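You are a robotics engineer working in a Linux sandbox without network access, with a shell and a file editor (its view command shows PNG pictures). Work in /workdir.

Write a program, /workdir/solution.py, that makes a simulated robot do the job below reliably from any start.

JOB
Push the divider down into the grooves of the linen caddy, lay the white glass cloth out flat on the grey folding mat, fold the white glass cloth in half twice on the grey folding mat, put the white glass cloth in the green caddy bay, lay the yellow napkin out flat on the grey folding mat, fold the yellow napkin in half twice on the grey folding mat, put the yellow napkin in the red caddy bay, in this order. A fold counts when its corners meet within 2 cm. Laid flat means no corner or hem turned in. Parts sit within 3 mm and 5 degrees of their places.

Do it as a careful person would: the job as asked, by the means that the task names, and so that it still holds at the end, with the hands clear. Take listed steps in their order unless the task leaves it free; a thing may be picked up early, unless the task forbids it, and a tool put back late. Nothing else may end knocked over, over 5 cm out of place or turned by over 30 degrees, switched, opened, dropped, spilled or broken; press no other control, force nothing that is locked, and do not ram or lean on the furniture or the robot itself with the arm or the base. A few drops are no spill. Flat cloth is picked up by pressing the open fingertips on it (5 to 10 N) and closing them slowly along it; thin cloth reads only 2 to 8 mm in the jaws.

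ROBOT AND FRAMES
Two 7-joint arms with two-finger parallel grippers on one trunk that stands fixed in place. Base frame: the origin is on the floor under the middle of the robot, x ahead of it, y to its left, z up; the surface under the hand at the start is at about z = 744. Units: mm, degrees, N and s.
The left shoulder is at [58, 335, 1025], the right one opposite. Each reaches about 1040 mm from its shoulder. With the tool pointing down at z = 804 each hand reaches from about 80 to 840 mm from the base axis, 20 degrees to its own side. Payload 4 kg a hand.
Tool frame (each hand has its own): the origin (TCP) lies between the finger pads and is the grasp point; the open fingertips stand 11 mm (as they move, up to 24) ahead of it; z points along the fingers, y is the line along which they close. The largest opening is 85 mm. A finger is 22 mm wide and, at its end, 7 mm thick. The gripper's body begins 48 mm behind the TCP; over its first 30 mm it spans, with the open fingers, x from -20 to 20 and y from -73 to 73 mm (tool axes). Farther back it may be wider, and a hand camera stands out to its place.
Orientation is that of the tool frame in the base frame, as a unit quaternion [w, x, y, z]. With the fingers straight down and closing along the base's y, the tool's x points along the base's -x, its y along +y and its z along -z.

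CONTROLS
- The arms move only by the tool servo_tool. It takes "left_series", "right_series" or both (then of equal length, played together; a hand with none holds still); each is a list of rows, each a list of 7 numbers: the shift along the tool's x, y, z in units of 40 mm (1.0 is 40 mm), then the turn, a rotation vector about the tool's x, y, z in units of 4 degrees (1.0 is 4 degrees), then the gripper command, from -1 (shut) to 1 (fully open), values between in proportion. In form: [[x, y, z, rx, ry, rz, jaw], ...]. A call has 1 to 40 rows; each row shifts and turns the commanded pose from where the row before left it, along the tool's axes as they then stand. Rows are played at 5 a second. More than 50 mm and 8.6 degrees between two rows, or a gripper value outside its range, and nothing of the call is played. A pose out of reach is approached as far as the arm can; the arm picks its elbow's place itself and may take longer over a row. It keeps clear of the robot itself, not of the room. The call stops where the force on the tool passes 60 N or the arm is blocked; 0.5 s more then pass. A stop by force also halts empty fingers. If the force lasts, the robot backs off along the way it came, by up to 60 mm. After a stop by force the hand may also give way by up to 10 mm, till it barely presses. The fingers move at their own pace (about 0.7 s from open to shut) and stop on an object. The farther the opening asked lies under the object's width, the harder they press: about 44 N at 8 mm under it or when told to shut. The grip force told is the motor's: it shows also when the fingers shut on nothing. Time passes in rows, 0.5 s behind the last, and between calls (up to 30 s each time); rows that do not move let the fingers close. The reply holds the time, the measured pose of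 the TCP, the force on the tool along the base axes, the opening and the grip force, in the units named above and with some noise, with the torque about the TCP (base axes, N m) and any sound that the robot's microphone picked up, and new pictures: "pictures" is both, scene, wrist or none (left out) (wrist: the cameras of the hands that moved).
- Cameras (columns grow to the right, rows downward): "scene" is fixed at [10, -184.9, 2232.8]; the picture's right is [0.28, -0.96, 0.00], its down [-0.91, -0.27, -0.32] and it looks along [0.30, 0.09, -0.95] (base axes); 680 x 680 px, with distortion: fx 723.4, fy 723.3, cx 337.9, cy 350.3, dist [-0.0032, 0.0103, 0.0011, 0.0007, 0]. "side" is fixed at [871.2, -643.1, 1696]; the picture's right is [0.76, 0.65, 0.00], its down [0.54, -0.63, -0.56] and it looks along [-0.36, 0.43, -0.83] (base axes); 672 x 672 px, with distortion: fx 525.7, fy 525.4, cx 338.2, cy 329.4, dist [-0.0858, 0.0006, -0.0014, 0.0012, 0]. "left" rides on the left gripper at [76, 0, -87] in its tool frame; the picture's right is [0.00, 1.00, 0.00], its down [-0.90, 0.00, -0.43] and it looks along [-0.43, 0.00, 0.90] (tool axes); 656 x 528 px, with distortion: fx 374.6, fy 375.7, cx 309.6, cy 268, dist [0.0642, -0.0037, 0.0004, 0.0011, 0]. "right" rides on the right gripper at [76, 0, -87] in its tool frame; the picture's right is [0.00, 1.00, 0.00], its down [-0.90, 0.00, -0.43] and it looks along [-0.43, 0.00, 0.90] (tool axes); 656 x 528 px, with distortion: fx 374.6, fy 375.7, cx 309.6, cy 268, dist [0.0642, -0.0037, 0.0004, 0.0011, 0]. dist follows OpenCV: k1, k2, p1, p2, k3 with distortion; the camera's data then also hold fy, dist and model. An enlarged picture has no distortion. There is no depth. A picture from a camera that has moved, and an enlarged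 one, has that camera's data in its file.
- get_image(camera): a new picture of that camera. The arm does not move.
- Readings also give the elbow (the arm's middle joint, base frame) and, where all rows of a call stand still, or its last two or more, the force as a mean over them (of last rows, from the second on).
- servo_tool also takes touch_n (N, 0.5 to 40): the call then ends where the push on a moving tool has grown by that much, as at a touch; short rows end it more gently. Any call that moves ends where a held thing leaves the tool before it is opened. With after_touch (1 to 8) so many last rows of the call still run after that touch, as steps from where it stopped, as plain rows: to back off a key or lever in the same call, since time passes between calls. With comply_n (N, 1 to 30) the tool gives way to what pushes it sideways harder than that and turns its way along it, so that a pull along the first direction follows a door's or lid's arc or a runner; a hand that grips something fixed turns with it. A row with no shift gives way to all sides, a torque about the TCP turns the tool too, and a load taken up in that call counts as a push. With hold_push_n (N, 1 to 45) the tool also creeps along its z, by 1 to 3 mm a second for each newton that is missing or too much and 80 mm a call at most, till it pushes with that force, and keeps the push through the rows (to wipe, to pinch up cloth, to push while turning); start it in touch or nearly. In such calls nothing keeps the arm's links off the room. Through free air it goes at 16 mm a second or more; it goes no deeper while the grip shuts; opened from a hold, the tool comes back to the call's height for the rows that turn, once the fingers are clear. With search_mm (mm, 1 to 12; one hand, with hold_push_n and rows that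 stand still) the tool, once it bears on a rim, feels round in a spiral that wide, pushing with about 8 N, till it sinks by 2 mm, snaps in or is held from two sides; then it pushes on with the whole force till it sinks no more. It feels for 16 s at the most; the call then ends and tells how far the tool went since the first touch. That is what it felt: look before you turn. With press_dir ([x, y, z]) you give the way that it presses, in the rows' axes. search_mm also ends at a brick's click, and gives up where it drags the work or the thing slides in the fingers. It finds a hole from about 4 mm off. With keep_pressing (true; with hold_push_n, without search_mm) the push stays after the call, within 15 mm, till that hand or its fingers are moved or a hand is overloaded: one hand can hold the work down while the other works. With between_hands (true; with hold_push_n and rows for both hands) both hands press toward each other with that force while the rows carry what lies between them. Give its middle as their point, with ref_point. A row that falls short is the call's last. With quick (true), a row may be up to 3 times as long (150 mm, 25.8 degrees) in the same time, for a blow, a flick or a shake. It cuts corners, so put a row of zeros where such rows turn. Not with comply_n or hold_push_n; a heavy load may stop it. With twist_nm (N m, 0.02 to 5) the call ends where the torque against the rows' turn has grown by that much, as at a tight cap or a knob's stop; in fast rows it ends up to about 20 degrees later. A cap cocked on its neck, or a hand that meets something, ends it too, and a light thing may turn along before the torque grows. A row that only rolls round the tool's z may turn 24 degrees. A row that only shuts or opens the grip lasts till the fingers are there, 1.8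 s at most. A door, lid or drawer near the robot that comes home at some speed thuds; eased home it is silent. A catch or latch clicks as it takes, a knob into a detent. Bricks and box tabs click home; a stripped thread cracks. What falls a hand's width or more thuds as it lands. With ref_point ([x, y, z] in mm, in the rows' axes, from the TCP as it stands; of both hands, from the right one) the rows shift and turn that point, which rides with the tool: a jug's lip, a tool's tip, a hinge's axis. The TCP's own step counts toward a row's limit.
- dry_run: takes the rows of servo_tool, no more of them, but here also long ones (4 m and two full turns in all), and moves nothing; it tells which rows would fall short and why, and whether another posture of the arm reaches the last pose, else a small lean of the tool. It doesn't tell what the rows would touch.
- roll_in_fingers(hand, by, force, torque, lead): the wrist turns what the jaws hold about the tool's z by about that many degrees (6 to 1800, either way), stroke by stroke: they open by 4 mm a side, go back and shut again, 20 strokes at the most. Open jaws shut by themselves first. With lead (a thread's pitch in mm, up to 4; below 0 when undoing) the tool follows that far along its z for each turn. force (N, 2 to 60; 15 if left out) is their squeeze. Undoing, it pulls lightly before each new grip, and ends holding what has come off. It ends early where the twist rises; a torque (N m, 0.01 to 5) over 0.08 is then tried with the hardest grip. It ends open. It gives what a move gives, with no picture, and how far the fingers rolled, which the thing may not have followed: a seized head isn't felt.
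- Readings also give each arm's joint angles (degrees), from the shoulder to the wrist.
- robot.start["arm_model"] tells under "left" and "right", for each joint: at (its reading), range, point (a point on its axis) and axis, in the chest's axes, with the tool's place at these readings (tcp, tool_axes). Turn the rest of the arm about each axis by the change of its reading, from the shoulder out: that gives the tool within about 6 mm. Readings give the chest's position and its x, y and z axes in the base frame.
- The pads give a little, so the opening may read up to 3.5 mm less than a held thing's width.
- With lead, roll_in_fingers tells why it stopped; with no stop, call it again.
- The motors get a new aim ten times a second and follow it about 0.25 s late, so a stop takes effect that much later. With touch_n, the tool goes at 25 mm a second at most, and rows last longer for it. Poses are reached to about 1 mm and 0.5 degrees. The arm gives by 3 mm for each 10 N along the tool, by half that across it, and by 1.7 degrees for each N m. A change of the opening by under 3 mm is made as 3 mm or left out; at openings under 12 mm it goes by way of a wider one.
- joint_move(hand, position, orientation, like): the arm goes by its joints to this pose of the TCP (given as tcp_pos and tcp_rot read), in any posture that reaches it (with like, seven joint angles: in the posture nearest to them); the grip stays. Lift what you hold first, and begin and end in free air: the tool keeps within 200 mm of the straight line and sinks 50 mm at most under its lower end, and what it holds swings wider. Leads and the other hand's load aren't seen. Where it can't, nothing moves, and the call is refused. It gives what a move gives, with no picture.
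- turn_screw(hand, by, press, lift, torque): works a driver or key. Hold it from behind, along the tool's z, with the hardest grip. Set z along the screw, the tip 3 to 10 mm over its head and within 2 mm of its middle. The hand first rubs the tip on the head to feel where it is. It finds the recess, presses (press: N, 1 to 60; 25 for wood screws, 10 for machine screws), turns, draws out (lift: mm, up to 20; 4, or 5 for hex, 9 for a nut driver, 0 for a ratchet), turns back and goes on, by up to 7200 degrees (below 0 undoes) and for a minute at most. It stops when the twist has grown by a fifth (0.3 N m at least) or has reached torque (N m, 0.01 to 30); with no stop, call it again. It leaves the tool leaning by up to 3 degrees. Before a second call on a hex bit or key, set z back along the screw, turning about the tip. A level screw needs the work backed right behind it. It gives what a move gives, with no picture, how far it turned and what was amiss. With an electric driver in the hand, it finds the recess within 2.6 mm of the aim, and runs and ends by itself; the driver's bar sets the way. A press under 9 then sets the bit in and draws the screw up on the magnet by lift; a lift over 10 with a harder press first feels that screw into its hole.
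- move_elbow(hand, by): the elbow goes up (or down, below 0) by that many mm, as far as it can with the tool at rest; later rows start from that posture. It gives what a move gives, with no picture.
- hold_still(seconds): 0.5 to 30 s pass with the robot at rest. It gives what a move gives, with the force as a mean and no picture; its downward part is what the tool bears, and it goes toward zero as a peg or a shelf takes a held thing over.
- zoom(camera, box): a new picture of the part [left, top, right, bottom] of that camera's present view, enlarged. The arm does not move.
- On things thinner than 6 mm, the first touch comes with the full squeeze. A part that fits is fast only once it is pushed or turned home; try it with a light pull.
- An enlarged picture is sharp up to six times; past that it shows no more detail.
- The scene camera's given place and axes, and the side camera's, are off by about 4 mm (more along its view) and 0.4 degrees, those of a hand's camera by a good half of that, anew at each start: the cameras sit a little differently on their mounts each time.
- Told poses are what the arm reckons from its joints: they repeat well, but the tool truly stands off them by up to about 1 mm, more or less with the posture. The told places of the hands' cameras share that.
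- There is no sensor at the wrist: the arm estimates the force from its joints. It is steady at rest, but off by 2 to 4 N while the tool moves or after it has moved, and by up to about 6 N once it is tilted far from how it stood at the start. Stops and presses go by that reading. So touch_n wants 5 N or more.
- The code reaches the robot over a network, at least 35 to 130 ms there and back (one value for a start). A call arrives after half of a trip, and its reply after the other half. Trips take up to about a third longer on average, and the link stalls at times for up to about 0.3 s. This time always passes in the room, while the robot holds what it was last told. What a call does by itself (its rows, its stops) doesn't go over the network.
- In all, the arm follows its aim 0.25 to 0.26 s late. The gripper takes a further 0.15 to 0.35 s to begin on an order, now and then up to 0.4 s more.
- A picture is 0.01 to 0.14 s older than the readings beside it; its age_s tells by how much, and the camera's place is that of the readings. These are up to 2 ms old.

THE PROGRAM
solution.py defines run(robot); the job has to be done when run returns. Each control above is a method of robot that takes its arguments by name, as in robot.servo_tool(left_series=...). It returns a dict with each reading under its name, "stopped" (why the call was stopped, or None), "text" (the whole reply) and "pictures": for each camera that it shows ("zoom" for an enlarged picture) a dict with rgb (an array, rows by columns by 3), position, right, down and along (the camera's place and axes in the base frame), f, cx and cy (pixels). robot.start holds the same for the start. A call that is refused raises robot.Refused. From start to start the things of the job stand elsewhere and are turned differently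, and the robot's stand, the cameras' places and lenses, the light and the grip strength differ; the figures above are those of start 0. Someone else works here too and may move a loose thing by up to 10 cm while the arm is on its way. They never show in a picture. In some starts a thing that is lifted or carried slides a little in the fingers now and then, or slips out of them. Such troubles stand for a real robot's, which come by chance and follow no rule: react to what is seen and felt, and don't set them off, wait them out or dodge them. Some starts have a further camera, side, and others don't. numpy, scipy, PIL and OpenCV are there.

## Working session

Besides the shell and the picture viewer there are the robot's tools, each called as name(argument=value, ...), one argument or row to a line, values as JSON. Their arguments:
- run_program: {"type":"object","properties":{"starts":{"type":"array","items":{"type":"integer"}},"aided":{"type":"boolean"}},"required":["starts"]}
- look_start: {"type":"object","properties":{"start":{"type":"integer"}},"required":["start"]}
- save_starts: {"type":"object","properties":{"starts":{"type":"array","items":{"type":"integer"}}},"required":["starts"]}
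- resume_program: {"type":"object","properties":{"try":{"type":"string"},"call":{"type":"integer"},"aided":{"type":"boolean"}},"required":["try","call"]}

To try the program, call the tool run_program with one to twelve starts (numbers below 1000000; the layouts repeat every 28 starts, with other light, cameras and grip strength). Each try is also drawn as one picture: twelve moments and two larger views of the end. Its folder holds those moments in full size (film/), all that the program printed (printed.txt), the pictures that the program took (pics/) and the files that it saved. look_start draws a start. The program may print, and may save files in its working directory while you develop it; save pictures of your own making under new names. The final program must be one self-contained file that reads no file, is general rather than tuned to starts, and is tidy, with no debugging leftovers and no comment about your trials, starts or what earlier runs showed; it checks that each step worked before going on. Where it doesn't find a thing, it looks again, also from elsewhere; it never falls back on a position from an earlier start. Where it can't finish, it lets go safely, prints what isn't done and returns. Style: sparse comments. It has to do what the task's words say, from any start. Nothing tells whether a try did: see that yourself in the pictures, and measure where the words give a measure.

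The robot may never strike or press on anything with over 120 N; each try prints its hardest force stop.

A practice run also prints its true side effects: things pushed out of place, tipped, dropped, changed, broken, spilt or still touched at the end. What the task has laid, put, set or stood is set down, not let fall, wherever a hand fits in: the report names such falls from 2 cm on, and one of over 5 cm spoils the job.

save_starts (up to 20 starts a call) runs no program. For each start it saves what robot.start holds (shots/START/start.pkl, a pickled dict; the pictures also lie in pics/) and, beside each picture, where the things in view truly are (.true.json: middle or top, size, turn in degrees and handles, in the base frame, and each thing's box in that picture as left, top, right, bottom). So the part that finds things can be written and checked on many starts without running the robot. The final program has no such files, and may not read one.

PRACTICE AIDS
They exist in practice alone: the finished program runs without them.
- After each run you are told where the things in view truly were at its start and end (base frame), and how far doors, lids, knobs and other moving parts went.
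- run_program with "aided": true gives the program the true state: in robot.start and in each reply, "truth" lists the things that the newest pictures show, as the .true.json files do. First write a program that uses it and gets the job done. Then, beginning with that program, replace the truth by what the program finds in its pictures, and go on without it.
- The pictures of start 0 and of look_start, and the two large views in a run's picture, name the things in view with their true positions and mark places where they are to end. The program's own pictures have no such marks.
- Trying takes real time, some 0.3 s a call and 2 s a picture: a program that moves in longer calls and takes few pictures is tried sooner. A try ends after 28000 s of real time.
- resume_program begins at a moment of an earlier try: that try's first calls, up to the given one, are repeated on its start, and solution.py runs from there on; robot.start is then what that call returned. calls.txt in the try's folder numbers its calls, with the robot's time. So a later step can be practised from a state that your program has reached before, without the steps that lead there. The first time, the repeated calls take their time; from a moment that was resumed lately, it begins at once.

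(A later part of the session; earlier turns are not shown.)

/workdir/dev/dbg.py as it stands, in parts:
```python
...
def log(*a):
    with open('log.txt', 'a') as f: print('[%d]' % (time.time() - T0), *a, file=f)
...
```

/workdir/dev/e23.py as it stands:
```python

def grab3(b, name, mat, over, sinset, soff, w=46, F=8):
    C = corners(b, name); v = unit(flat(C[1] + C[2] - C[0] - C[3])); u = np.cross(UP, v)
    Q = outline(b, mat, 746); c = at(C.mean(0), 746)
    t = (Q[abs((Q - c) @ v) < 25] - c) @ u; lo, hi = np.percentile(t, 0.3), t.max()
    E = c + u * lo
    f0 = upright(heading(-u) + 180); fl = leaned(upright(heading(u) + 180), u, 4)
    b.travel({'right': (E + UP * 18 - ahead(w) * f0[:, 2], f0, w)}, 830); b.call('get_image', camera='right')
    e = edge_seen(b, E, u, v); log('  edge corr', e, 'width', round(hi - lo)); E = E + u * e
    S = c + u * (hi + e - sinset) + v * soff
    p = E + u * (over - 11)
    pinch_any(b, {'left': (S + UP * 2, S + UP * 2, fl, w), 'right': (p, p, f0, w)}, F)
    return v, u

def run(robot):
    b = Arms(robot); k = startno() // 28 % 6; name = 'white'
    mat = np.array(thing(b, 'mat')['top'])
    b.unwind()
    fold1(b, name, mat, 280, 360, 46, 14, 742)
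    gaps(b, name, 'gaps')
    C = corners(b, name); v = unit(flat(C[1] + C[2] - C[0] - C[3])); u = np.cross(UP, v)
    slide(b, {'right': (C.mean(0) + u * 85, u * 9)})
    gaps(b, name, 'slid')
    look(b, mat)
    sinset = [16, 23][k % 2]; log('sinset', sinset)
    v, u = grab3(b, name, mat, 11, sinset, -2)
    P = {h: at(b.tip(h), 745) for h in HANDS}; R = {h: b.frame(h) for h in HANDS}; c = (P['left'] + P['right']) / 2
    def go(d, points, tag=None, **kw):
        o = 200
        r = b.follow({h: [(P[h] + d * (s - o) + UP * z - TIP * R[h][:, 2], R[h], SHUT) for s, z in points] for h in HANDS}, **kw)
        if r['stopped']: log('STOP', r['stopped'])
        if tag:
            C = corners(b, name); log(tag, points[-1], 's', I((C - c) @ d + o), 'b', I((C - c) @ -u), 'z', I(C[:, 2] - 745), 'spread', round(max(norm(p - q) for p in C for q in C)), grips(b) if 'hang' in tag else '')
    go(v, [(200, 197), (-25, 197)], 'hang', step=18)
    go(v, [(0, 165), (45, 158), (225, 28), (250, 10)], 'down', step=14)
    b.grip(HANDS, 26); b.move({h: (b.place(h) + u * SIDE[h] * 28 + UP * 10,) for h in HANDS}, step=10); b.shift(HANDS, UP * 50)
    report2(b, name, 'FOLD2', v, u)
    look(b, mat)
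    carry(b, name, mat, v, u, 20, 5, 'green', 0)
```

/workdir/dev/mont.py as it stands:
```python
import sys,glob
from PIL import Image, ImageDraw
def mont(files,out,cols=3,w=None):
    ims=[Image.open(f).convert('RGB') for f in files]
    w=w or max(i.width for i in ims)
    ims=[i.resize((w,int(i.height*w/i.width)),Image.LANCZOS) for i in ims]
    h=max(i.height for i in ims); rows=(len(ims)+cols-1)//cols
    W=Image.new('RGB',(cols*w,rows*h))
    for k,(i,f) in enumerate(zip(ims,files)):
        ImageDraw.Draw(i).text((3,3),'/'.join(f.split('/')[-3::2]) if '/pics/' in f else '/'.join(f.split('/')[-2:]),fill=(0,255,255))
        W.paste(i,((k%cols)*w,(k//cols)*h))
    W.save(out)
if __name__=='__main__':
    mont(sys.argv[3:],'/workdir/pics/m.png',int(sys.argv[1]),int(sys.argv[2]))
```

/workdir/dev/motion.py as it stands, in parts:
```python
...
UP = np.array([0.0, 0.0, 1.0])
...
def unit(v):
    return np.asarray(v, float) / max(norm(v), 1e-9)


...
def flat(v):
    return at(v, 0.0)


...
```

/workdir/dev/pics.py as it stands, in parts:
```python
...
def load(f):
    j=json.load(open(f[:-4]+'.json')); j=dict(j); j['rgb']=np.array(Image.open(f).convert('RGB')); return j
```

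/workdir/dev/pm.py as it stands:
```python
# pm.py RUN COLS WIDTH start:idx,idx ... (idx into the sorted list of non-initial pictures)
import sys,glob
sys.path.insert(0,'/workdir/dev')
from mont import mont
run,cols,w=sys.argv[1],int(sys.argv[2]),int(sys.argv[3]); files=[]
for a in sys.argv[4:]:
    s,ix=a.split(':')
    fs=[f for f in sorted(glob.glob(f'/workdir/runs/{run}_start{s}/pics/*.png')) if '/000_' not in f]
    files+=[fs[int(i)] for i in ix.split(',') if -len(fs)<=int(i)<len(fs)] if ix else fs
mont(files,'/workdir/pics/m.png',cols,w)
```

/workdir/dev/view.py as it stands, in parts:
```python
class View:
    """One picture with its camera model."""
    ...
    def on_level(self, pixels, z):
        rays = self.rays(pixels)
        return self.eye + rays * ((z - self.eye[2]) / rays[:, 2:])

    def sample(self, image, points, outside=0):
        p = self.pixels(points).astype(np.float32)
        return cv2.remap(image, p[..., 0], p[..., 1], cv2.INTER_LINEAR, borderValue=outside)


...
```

```bash
cd /workdir; python dev/pm.py 029 3 640 11:1 67:1 123:1 39:1 95:1 151:1
```

```text
(no output)
```

View /workdir/pics/m.png

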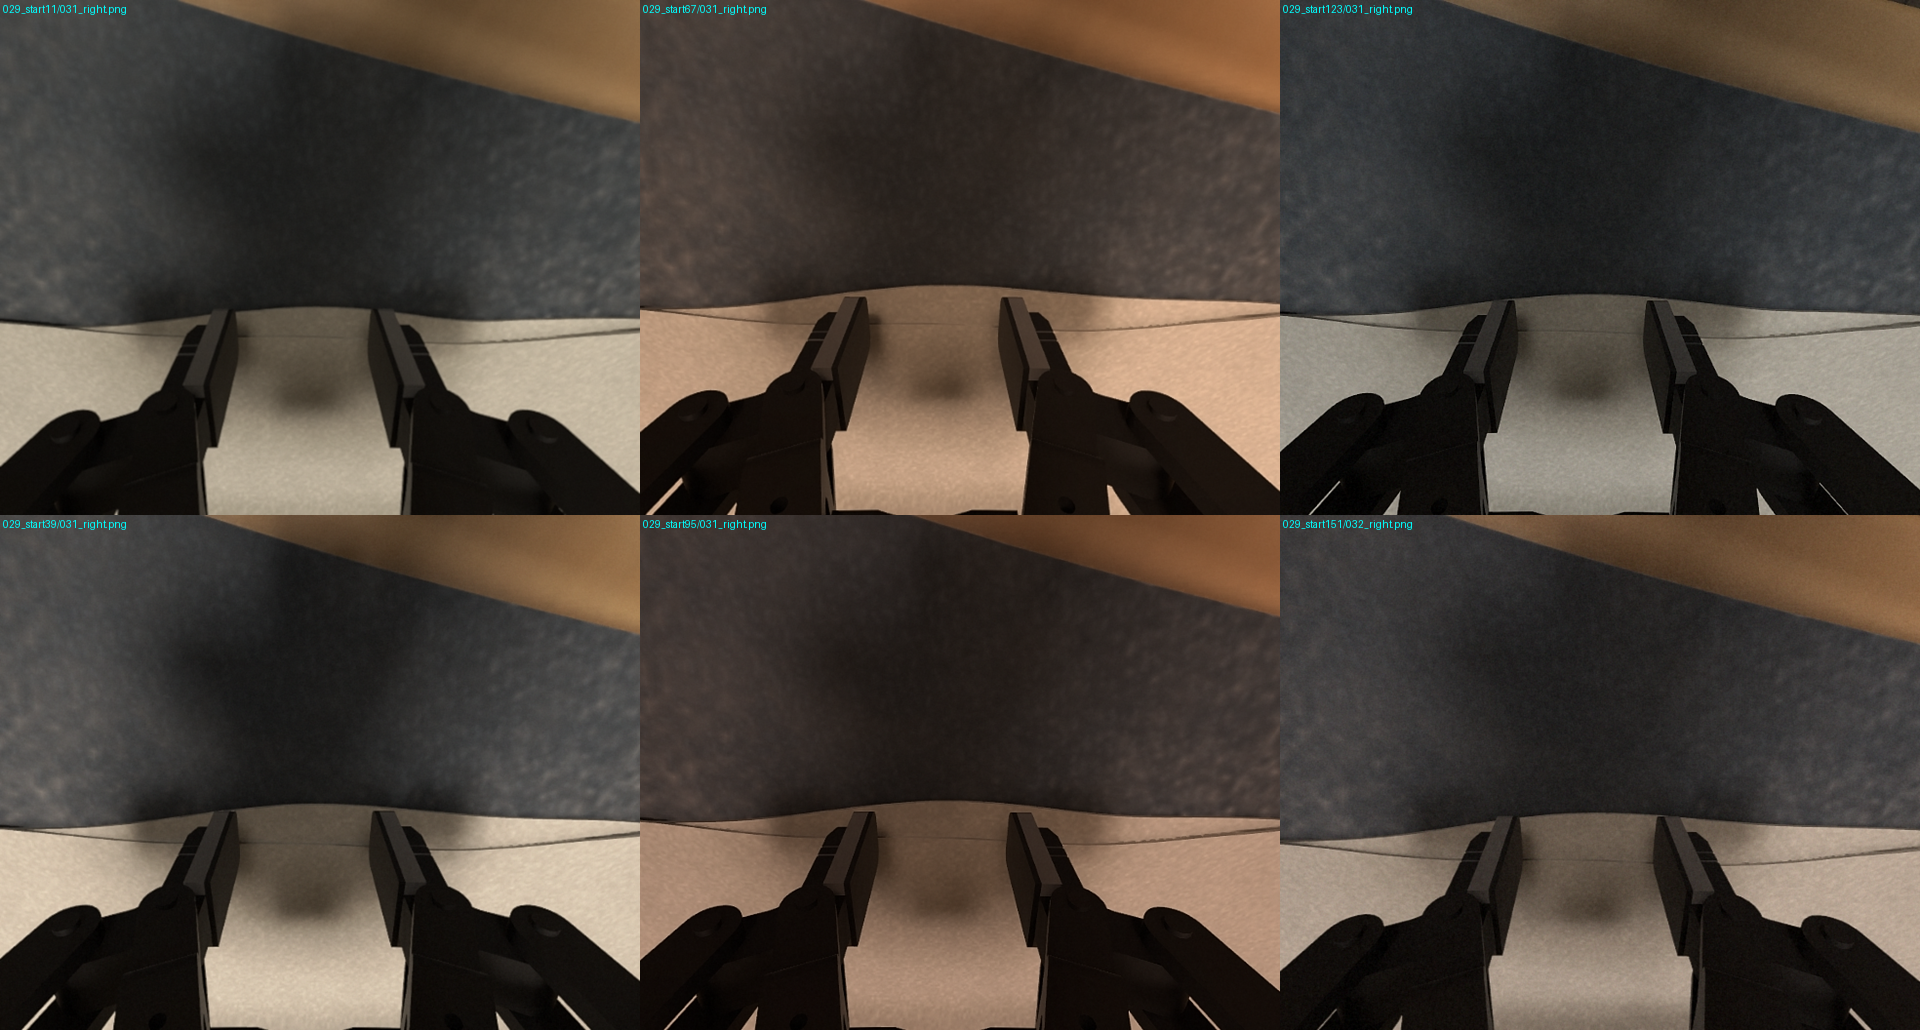

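```bash
cd /workdir; python - <<'E'
import sys,json,glob; sys.path.insert(0,'dev')
import numpy as np, cv2
from PIL import Image
exec(open('dev/motion.py').read()); exec(open('dev/view.py').read())
for s in (11,67,123,39,95,151):
    f=sorted(glob.glob(f'runs/029_start{s}/pics/03*_right.json'))[0]
    j=json.load(open(f)); j['rgb']=np.array(Image.open(f.replace('.json','.png')))
    if s==11: print({k:v for k,v in j.items() if k!='rgb'})
    V=View(j); 
    # hand-frame: u = -(image up)
    c=V.on_level([[V.centre[0],330]],746)[0]; v=unit(flat(V.axes[0])); u=np.cross(UP,v); u*=np.sign(u@V.axes[1])
    ts=np.arange(-30,30,.25)
    out=[]
    for off in (-12,0,12):
        G=c+u*ts[:,None,None]+v*(off+np.arange(-5,5,.5))[None,:,None]
        g=np.log(V.sample(V.rgb,G).astype(np.float32)+4).mean((1,2))
        e=np.argmax(np.gradient(ndimage.gaussian_filter1d(g,1.5)))
        d=ndimage.gaussian_filter1d(g,1.5)-ndimage.median_filter(g,17)
        k=e+16+np.argmin(d[e+16:e+110]); out.append((ts[k]-ts[e], round(float(d[k]),3), round(float(np.sort(np.abs(d[e+16:e+110]))[60]),3)))
    print(s,out)
E
```

```text
{'position': [323.5, -128.3, 871.7], 'right': [-0.2309, 0.973, -0.0023], 'down': [0.8774, 0.2092, 0.4316], 'along': [0.4205, 0.0977, -0.9021], 'f': 374.6, 'cx': 309.6, 'cy': 268.0, 'fy': 375.7, 'dist': [0.0642, -0.0037, 0.0004, 0.0011, 0], 'model': 'radial', 'age_s': 0.029}
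11 [(np.float64(13.75), -0.04, 0.002), (np.float64(14.5), -0.066, 0.002), (np.float64(15.0), -0.055, 0.002)]
67 [(np.float64(17.75), -0.09, 0.004), (np.float64(18.25), -0.055, 0.003), (np.float64(8.75), -0.01, 0.004)]
123 [(np.float64(16.75), -0.07, 0.006), (np.float64(17.75), -0.081, 0.002), (np.float64(18.25), -0.052, 0.006)]
39 [(np.float64(17.75), -0.072, 0.006), (np.float64(18.75), -0.028, 0.003), (np.float64(19.25), -0.054, 0.003)]
95 [(np.float64(16.5), -0.034, 0.006), (np.float64(17.5), -0.055, 0.005), (np.float64(17.75), -0.124, 0.002)]
151 [(np.float64(22.0), -0.042, 0.006), (np.float64(23.25), -0.06, 0.003), (np.float64(23.75), -0.101, 0.004)]
```

```bash
cd /workdir
python - <<'E'
s=open('/workdir/dev/e23.py').read()
s=s.replace("def grab3(b, name, mat, over, sinset, soff, w=46, F=8):","def grab3(b, name, mat, over, sinset, soff, eoff, w=46, F=8):")
s=s.replace("E = c + u * lo\n","E = c + u * lo + v * eoff\n")
s=s.replace("E = E + u * e\n","e /= 2; E = E + u * e\n")
s=s.replace("sinset = [16, 23][k % 2]; log('sinset', sinset)","soff, eoff = [(-7, -4), (-6, 0)][k % 2]; log('soff eoff', soff, eoff)")
s=s.replace("grab3(b, name, mat, 11, sinset, -2)","grab3(b, name, mat, 9, 23, soff, eoff)")
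open('/workdir/dev/e24.py','w').write(s)
E
cat dev/motion.py dev/view.py dev/dbg.py dev/b17.py dev/b21.py dev/e24.py > solution.py; python -c "import solution"
```

```text
(no output)
```

run_program(
  starts=[11,39,67,95,123,151],
  aided=true,
)

```text
start 11: the program ran to its end; ended at 128 s after 46 calls; force stops 0; side effects: none; picture: runs/030_start11/film.png
truly, at the start (base frame, mm): linen caddy middle [528.0, -486.0, 761.0], turned -80.0 degrees; divider middle [715.0, -19.0, 781.0], turned -75.0 degrees; white glass cloth middle [453.0, 321.0, 741.0], its own corners [[297.0, 499.0, 741.0], [320.0, 139.0, 741.0], [600.0, 148.0, 741.0], [576.0, 509.0, 741.0]], 100% lying open; grey folding mat top [485.0, -95.0, 744.0], turned -90.0 degrees; green caddy bay top [429.0, -503.0, 747.0], turned -80.0 degrees; yellow napkin middle [661.0, 326.0, 740.0], its own corners [[515.0, 493.0, 741.0], [495.0, 192.0, 741.0], [798.0, 166.0, 741.0], [817.0, 468.0, 742.0]], 100% lying open; red caddy bay top [626.0, -469.0, 747.0], turned -80.0 degrees; slotted rest middle [715.0, -19.0, 752.0], turned -75.0 degrees
truly, at the end (base frame, mm): linen caddy middle [528.0, -486.0, 761.0], turned -80.0 degrees; divider middle [715.0, -19.0, 781.0], turned -75.0 degrees; white glass cloth middle [429.0, -506.0, 752.0], its own corners [[338.0, -452.0, 750.0], [352.0, -430.0, 748.0], [342.0, -426.0, 750.0], [351.0, -448.0, 751.0]], 28% lying open; grey folding mat top [485.0, -95.0, 744.0], turned -90.0 degrees; green caddy bay top [429.0, -503.0, 747.0], turned -80.0 degrees; yellow napkin middle [661.0, 326.0, 740.0], its own corners [[515.0, 493.0, 741.0], [495.0, 191.0, 741.0], [798.0, 166.0, 741.0], [817.0, 468.0, 742.0]], 100% lying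 open; red caddy bay top [626.0, -469.0, 747.0], turned -80.0 degrees; slotted rest middle [715.0, -19.0, 752.0], turned -75.0 degrees

start 39: the program ran to its end; ended at 129 s after 46 calls; force stops 0; side effects: none; picture: runs/030_start39/film.png
truly, at the start (base frame, mm): linen caddy middle [528.0, -486.0, 761.0], turned -80.0 degrees; divider middle [715.0, -19.0, 781.0], turned -75.0 degrees; white glass cloth middle [453.0, 321.0, 741.0], its own corners [[297.0, 499.0, 741.0], [320.0, 139.0, 741.0], [600.0, 148.0, 741.0], [576.0, 509.0, 741.0]], 100% lying open; grey folding mat top [485.0, -95.0, 744.0], turned -90.0 degrees; green caddy bay top [429.0, -503.0, 747.0], turned -80.0 degrees; yellow napkin middle [661.0, 326.0, 740.0], its own corners [[515.0, 493.0, 741.0], [495.0, 192.0, 741.0], [798.0, 166.0, 741.0], [817.0, 468.0, 742.0]], 100% lying open; red caddy bay top [626.0, -469.0, 747.0], turned -80.0 degrees; slotted rest middle [715.0, -19.0, 752.0], turned -75.0 degrees
truly, at the end (base frame, mm): linen caddy middle [528.0, -486.0, 761.0], turned -80.0 degrees; divider middle [715.0, -19.0, 781.0], turned -75.0 degrees; white glass cloth middle [471.0, -78.0, 751.0], its own corners [[404.0, 12.0, 745.0], [388.0, -27.0, 745.0], [386.0, -1.0, 745.0], [400.0, 2.0, 747.0]], 27% lying open; grey folding mat top [485.0, -95.0, 744.0], turned -90.0 degrees; green caddy bay top [429.0, -503.0, 747.0], turned -80.0 degrees; yellow napkin middle [660.0, 326.0, 740.0], its own corners [[515.0, 493.0, 741.0], [495.0, 192.0, 741.0], [798.0, 166.0, 741.0], [817.0, 468.0, 742.0]], 100% lying open; red caddy bay top [626.0, -469.0, 747.0], turned -80.0 degrees; slotted rest middle [715.0, -19.0, 752.0], turned -75.0 degrees

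start 67: the program ran to its end; ended at 124 s after 46 calls; force stops 0; side effects: none; picture: runs/030_start67/film.png
truly, at the start (base frame, mm): linen caddy middle [528.0, -486.0, 761.0], turned -80.0 degrees; divider middle [715.0, -19.0, 781.0], turned -75.0 degrees; white glass cloth middle [453.0, 321.0, 741.0], its own corners [[297.0, 499.0, 741.0], [320.0, 139.0, 741.0], [600.0, 148.0, 741.0], [576.0, 509.0, 741.0]], 100% lying open; grey folding mat top [485.0, -95.0, 744.0], turned -90.0 degrees; green caddy bay top [429.0, -503.0, 747.0], turned -80.0 degrees; yellow napkin middle [661.0, 326.0, 740.0], its own corners [[515.0, 493.0, 741.0], [495.0, 192.0, 741.0], [798.0, 166.0, 741.0], [817.0, 468.0, 742.0]], 100% lying open; red caddy bay top [626.0, -469.0, 747.0], turned -80.0 degrees; slotted rest middle [715.0, -19.0, 752.0], turned -75.0 degrees
truly, at the end (base frame, mm): linen caddy middle [528.0, -486.0, 761.0], turned -80.0 degrees; divider middle [715.0, -19.0, 781.0], turned -75.0 degrees; white glass cloth middle [429.0, -497.0, 754.0], its own corners [[335.0, -446.0, 748.0], [350.0, -424.0, 749.0], [363.0, -406.0, 752.0], [360.0, -427.0, 752.0]], 29% lying open; grey folding mat top [485.0, -95.0, 744.0], turned -90.0 degrees; green caddy bay top [429.0, -503.0, 747.0], turned -80.0 degrees; yellow napkin middle [661.0, 326.0, 740.0], its own corners [[515.0, 493.0, 741.0], [495.0, 191.0, 741.0], [798.0, 166.0, 741.0], [817.0, 468.0, 742.0]], 100% lying open; red caddy bay top [626.0, -469.0, 747.0], turned -80.0 degrees; slotted rest middle [715.0, -19.0, 752.0], turned -75.0 degrees

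start 95: the program ran to its end; ended at 133 s after 46 calls; force stops 0; side effects: none; picture: runs/030_start95/film.png
truly, at the start (base frame, mm): linen caddy middle [528.0, -486.0, 761.0], turned -80.0 degrees; divider middle [715.0, -19.0, 781.0], turned -75.0 degrees; white glass cloth middle [453.0, 321.0, 741.0], its own corners [[297.0, 499.0, 741.0], [320.0, 139.0, 741.0], [600.0, 148.0, 741.0], [576.0, 509.0, 741.0]], 100% lying open; grey folding mat top [485.0, -95.0, 744.0], turned -90.0 degrees; green caddy bay top [429.0, -503.0, 747.0], turned -80.0 degrees; yellow napkin middle [661.0, 326.0, 740.0], its own corners [[515.0, 493.0, 741.0], [495.0, 192.0, 741.0], [798.0, 166.0, 741.0], [817.0, 468.0, 742.0]], 100% lying open; red caddy bay top [626.0, -469.0, 747.0], turned -80.0 degrees; slotted rest middle [715.0, -19.0, 752.0], turned -75.0 degrees
truly, at the end (base frame, mm): linen caddy middle [528.0, -486.0, 761.0], turned -80.0 degrees; divider middle [715.0, -19.0, 781.0], turned -75.0 degrees; white glass cloth middle [428.0, -492.0, 753.0], its own corners [[344.0, -416.0, 752.0], [356.0, -421.0, 748.0], [360.0, -404.0, 760.0], [352.0, -424.0, 751.0]], 28% lying open; grey folding mat top [485.0, -95.0, 744.0], turned -90.0 degrees; green caddy bay top [429.0, -503.0, 747.0], turned -80.0 degrees; yellow napkin middle [661.0, 326.0, 740.0], its own corners [[515.0, 493.0, 741.0], [495.0, 191.0, 741.0], [798.0, 166.0, 741.0], [817.0, 468.0, 742.0]], 100% lying open; red caddy bay top [626.0, -469.0, 747.0], turned -80.0 degrees; slotted rest middle [715.0, -19.0, 752.0], turned -75.0 degrees

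start 123: the program ran to its end; ended at 121 s after 46 calls; force stops 0; side effects: none; picture: runs/030_start123/film.png
truly, at the start (base frame, mm): linen caddy middle [528.0, -486.0, 761.0], turned -80.0 degrees; divider middle [715.0, -19.0, 781.0], turned -75.0 degrees; white glass cloth middle [453.0, 321.0, 741.0], its own corners [[297.0, 499.0, 741.0], [320.0, 139.0, 741.0], [600.0, 148.0, 741.0], [576.0, 509.0, 741.0]], 100% lying open; grey folding mat top [485.0, -95.0, 744.0], turned -90.0 degrees; green caddy bay top [429.0, -503.0, 747.0], turned -80.0 degrees; yellow napkin middle [661.0, 326.0, 740.0], its own corners [[515.0, 493.0, 741.0], [495.0, 192.0, 741.0], [798.0, 166.0, 741.0], [817.0, 468.0, 742.0]], 100% lying open; red caddy bay top [626.0, -469.0, 747.0], turned -80.0 degrees; leaflet middle [864.0, -378.0, 873.0], turned -91.0 degrees; slotted rest middle [715.0, -19.0, 752.0], turned -75.0 degrees
truly, at the end (base frame, mm): linen caddy middle [528.0, -486.0, 761.0], turned -80.0 degrees; divider middle [715.0, -19.0, 781.0], turned -75.0 degrees; white glass cloth middle [429.0, -485.0, 756.0], its own corners [[356.0, -419.0, 749.0], [355.0, -421.0, 748.0], [409.0, -395.0, 794.0], [389.0, -399.0, 777.0]], 28% lying open; grey folding mat top [485.0, -95.0, 744.0], turned -90.0 degrees; green caddy bay top [429.0, -503.0, 747.0], turned -80.0 degrees; yellow napkin middle [661.0, 326.0, 740.0], its own corners [[515.0, 493.0, 741.0], [495.0, 192.0, 741.0], [798.0, 166.0, 741.0], [817.0, 468.0, 742.0]], 100% lying open; red caddy bay top [626.0, -469.0, 747.0], turned -80.0 degrees; slotted rest middle [715.0, -19.0, 752.0], turned -75.0 degrees

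start 151: the program ran to its end; ended at 125 s after 46 calls; force stops 0; side effects: none; picture: runs/030_start151/film.png
truly, at the start (base frame, mm): linen caddy middle [528.0, -486.0, 761.0], turned -80.0 degrees; divider middle [715.0, -19.0, 781.0], turned -75.0 degrees; white glass cloth middle [453.0, 321.0, 741.0], its own corners [[297.0, 499.0, 741.0], [320.0, 139.0, 741.0], [600.0, 148.0, 741.0], [576.0, 509.0, 741.0]], 100% lying open; grey folding mat top [485.0, -95.0, 744.0], turned -90.0 degrees; green caddy bay top [429.0, -503.0, 747.0], turned -80.0 degrees; yellow napkin middle [661.0, 326.0, 740.0], its own corners [[515.0, 493.0, 741.0], [495.0, 192.0, 741.0], [798.0, 166.0, 741.0], [817.0, 468.0, 742.0]], 100% lying open; red caddy bay top [626.0, -469.0, 747.0], turned -80.0 degrees; slotted rest middle [715.0, -19.0, 752.0], turned -75.0 degrees; leaflet middle [864.0, -378.0, 873.0], turned -91.0 degrees
truly, at the end (base frame, mm): linen caddy middle [528.0, -486.0, 761.0], turned -80.0 degrees; divider middle [715.0, -19.0, 781.0], turned -75.0 degrees; white glass cloth middle [448.0, -494.0, 753.0], its own corners [[379.0, -404.0, 748.0], [394.0, -414.0, 748.0], [402.0, -396.0, 760.0], [405.0, -396.0, 761.0]], 27% lying open; grey folding mat top [485.0, -95.0, 744.0], turned -90.0 degrees; green caddy bay top [429.0, -503.0, 747.0], turned -80.0 degrees; yellow napkin middle [661.0, 326.0, 740.0], its own corners [[515.0, 493.0, 741.0], [495.0, 192.0, 741.0], [798.0, 166.0, 741.0], [817.0, 468.0, 742.0]], 100% lying open; red caddy bay top [626.0, -469.0, 747.0], turned -80.0 degrees; slotted rest middle [715.0, -19.0, 752.0], turned -75.0 degrees
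```

```bash
cd /workdir; for s in 11 67 123 39 95 151; do echo == $s; tail -n +7 runs/030_start$s/log.txt | grep -v -e err -e drag -e ' in a' -e None; done
```

```text
== 11
[139] gaps L [6, 11] R [4, 9] [451, -289, 745] [370, 62, 745] 759.0
[160] slid L [4, 9] R [2, 12] [451, -288, 745] [370, 62, 745] 760.0
[168] soff eoff -7 -4
[177]   edge corr 4.5 width 144
[216]   pinch [(10.8, 27.1, 747), (8.9, 26.4, 745)] 782.0
[243] hang (-25, 197) s [-50, -21, -32, -43] b [60, 41, 49, 51] z [44, 29, 26, 45] spread 38 [(10.8, 27.0), (8.4, 26.0)]
[271] down (250, 10) s [95, 90, 86, 101] b [55, 36, 47, 49] z [4, 0, 2, 3] spread 20 
[288] FOLD2 a [-3, 5, 7, -9] b [0, -5, 5, 0] spread 17 [749, 745, 747, 748] 785.0 0.27
[348]   pinch [(6.8, 12.3, 747)] 780.0
[348]   gripped a [-7, 6, 9, -8] b [3, -6, 4, -1] spread 18 [750, 745, 747, 748] 780.0 0.26
[413] END green 20 5 lean 0 a [-11, 8, 13, -10] b [10, -8, 1, -4] spread 26 [750, 748, 750, 751] 784.0 0.28
== 67
[131] gaps L [6, 10] R [4, 9] [449, -290, 745] [365, 61, 745] 759.0
[149] slid L [4, 8] R [3, 11] [449, -289, 745] [366, 61, 745] 761.0
[156] soff eoff -7 -4
[165]   edge corr -5.5 width 143
[222]   pinch [(3.1, 6.0, 746), (2.5, 8.8, 746)] 785.0
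[253] hang (-25, 197) s [-58, -11, -11, -41] b [21, 44, 37, 36] z [35, 41, 27, 47] spread 53 [(3.1, 4.5), (1.9, 8.8)]
[286] down (250, 10) s [88, 99, 88, 103] b [22, 42, 25, 30] z [2, 0, 2, 3] spread 23 
[305] FOLD2 a [8, -5, 6, -9] b [-7, 11, -4, 0] spread 22 [748, 745, 747, 748] 784.0 0.25
[350]   pinch [(1.9, 31.9, 746)] 781.0
[350]   gripped a [1, -2, 9, -9] b [-2, 9, -7, 0] spread 19 [747, 745, 747, 748] 781.0 0.24
[412] END green 20 5 lean 0 a [-17, 2, 18, -3] b [20, 2, -14, -8] spread 49 [748, 749, 752, 752] 782.0 0.29
== 123
[127] gaps L [7, 11] R [5, 9] [450, -290, 745] [367, 60, 745] 759.0
[146] slid L [5, 9] R [2, 12] [449, -290, 745] [367, 60, 745] 760.0
[153] soff eoff -7 -4
[161]   edge corr -2.5 width 143
[213]   pinch [(6.0, 11.6, 747), (8.4, 14.5, 746)] 776.0
[222] STOP stopped in row 4 (right hand): the held thing left the tool; the commanded pose is now the measured one
[222] hang (-25, 197) s [59, 340, 354, 67] b [39, 40, 39, 39] z [0, 2, 0, 0] spread 295 [(2.0, 26.9), (0.0, 21.2)]
[264] down (250, 10) s [83, 79, 99, 60] b [-3, -7, -51, -45] z [1, 0, 0, 17] spread 50 
[282] FOLD2 a [-6, 0, -17, 22] b [24, 19, -27, -16] spread 52 [746, 745, 745, 762] 794.0 0.26
[320]   pinch [(2.0, 27.0, 746)] 789.0
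[320]   gripped a [-6, 1, -16, 22] b [24, 18, -27, -15] spread 52 [746, 745, 745, 761] 789.0 0.27
[374] END green 20 5 lean 0 a [-7, -8, 8, 7] b [23, 24, -34, -13] spread 76 [749, 748, 794, 777] 794.0 0.28
== 39
[142] gaps L [6, 13] R [4, 7] [446, -288, 745] [366, 59, 745] 760.0
[158] slid L [5, 10] R [3, 10] [446, -288, 745] [366, 59, 745] 758.0
[166] soff eoff -6 0
[175]   edge corr -3.5 width 144
[234]   pinch [(3.4, 23.1, 746), (4.2, 2.2, 746)] 797.0
[266] hang (-25, 197) s [-40, -10, -11, -32] b [19, 43, 42, 30] z [22, 41, 23, 28] spread 42 [(3.4, 22.6), (1.9, 22.5)]
[298] down (250, 10) s [78, 118, 92, 91] b [23, 50, 45, 32] z [0, 0, 0, 1] spread 48 
[313] FOLD2 a [15, -23, 3, 4] b [-13, 12, 7, -6] spread 46 [745, 745, 745, 746] 776.0 0.27
[377]   pinch [(4.2, 2.3, 747)] 771.0
[377]   gripped a [15, -22, 4, 4] b [-13, 11, 7, -6] spread 44 [745, 745, 745, 746] 771.0 0.27
[398] END green 20 5 lean 0 a [14, -22, 4, 4] b [-12, 10, 8, -6] spread 42 [745, 745, 745, 747] 772.0 0.27
== 95
[135] gaps L [5, 12] R [4, 10] [451, -289, 745] [367, 61, 745] 759.0
[153] slid L [3, 9] R [2, 13] [451, -289, 745] [367, 61, 745] 761.0
[160] soff eoff -6 0
[168]   edge corr -5.5 width 145
[245]   pinch [(7.2, 17.3, 748), (1.7, 36.2, 746)] 780.0
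[273] hang (-25, 197) s [-46, -6, -8, -38] b [34, 38, 38, 43] z [35, 35, 19, 44] spread 42 [(2.4, 35.2), (1.7, 35.3)]
[305] down (250, 10) s [86, 104, 87, 104] b [27, 24, 18, 31] z [0, 0, 0, 2] spread 22 
[325] FOLD2 a [9, -8, 9, -10] b [4, -2, -7, 5] spread 23 [745, 745, 745, 747] 775.0 0.26
[392]   pinch [(2.9, 10.0, 746)] 772.0
[392]   gripped a [3, -6, 12, -9] b [6, -3, -7, 5] spread 24 [746, 745, 745, 748] 772.0 0.25
[451] END green 20 5 lean 0 a [2, -5, 11, -7] b [9, -2, -9, 2] spread 23 [752, 748, 760, 751] 779.0 0.28
== 151
[129] gaps L [1, 14] R [5, 10] [449, -291, 745] [365, 57, 745] 759.0
[148] slid L [-1, 12] R [3, 13] [449, -291, 745] [365, 57, 745] 760.0
[157] soff eoff -6 0
[166]   edge corr 0.0 width 144
[219]   pinch [(6.8, 19.3, 748), (4.4, 5.8, 746)] 775.0
[247] hang (-25, 197) s [-42, -15, -15, -41] b [25, 46, 47, 38] z [19, 44, 26, 32] spread 42 [(2.7, 9.7), (2.7, 2.4)]
[281] down (250, 10) s [77, 110, 89, 91] b [19, 34, 27, 27] z [0, 0, 0, 2] spread 36 
[304] FOLD2 a [16, -19, 2, 0] b [-7, 7, 0, 0] spread 37 [745, 745, 745, 747] 776.0 0.27
[353]   pinch [(3.6, 21.8, 747)] 775.0
[353]   gripped a [12, -17, 4, 2] b [-2, 6, -1, -2] spread 30 [745, 745, 745, 747] 775.0 0.25
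[415] END green 20 5 lean 0 a [1, -11, 5, 5] b [16, 3, -8, -11] spread 30 [748, 748, 760, 761] 779.0 0.27
```

```bash
cd /workdir; ls runs/029_start39/pics | grep png; python dev/pm.py 029 3 640 39:2,3,4 95:2,3,4 151:2,3,4
```

```text
000_left.png
000_right.png
000_scene.png
000_side.png
028_right.png
031_right.png
048_right.png
058_left.png
063_right.png
```

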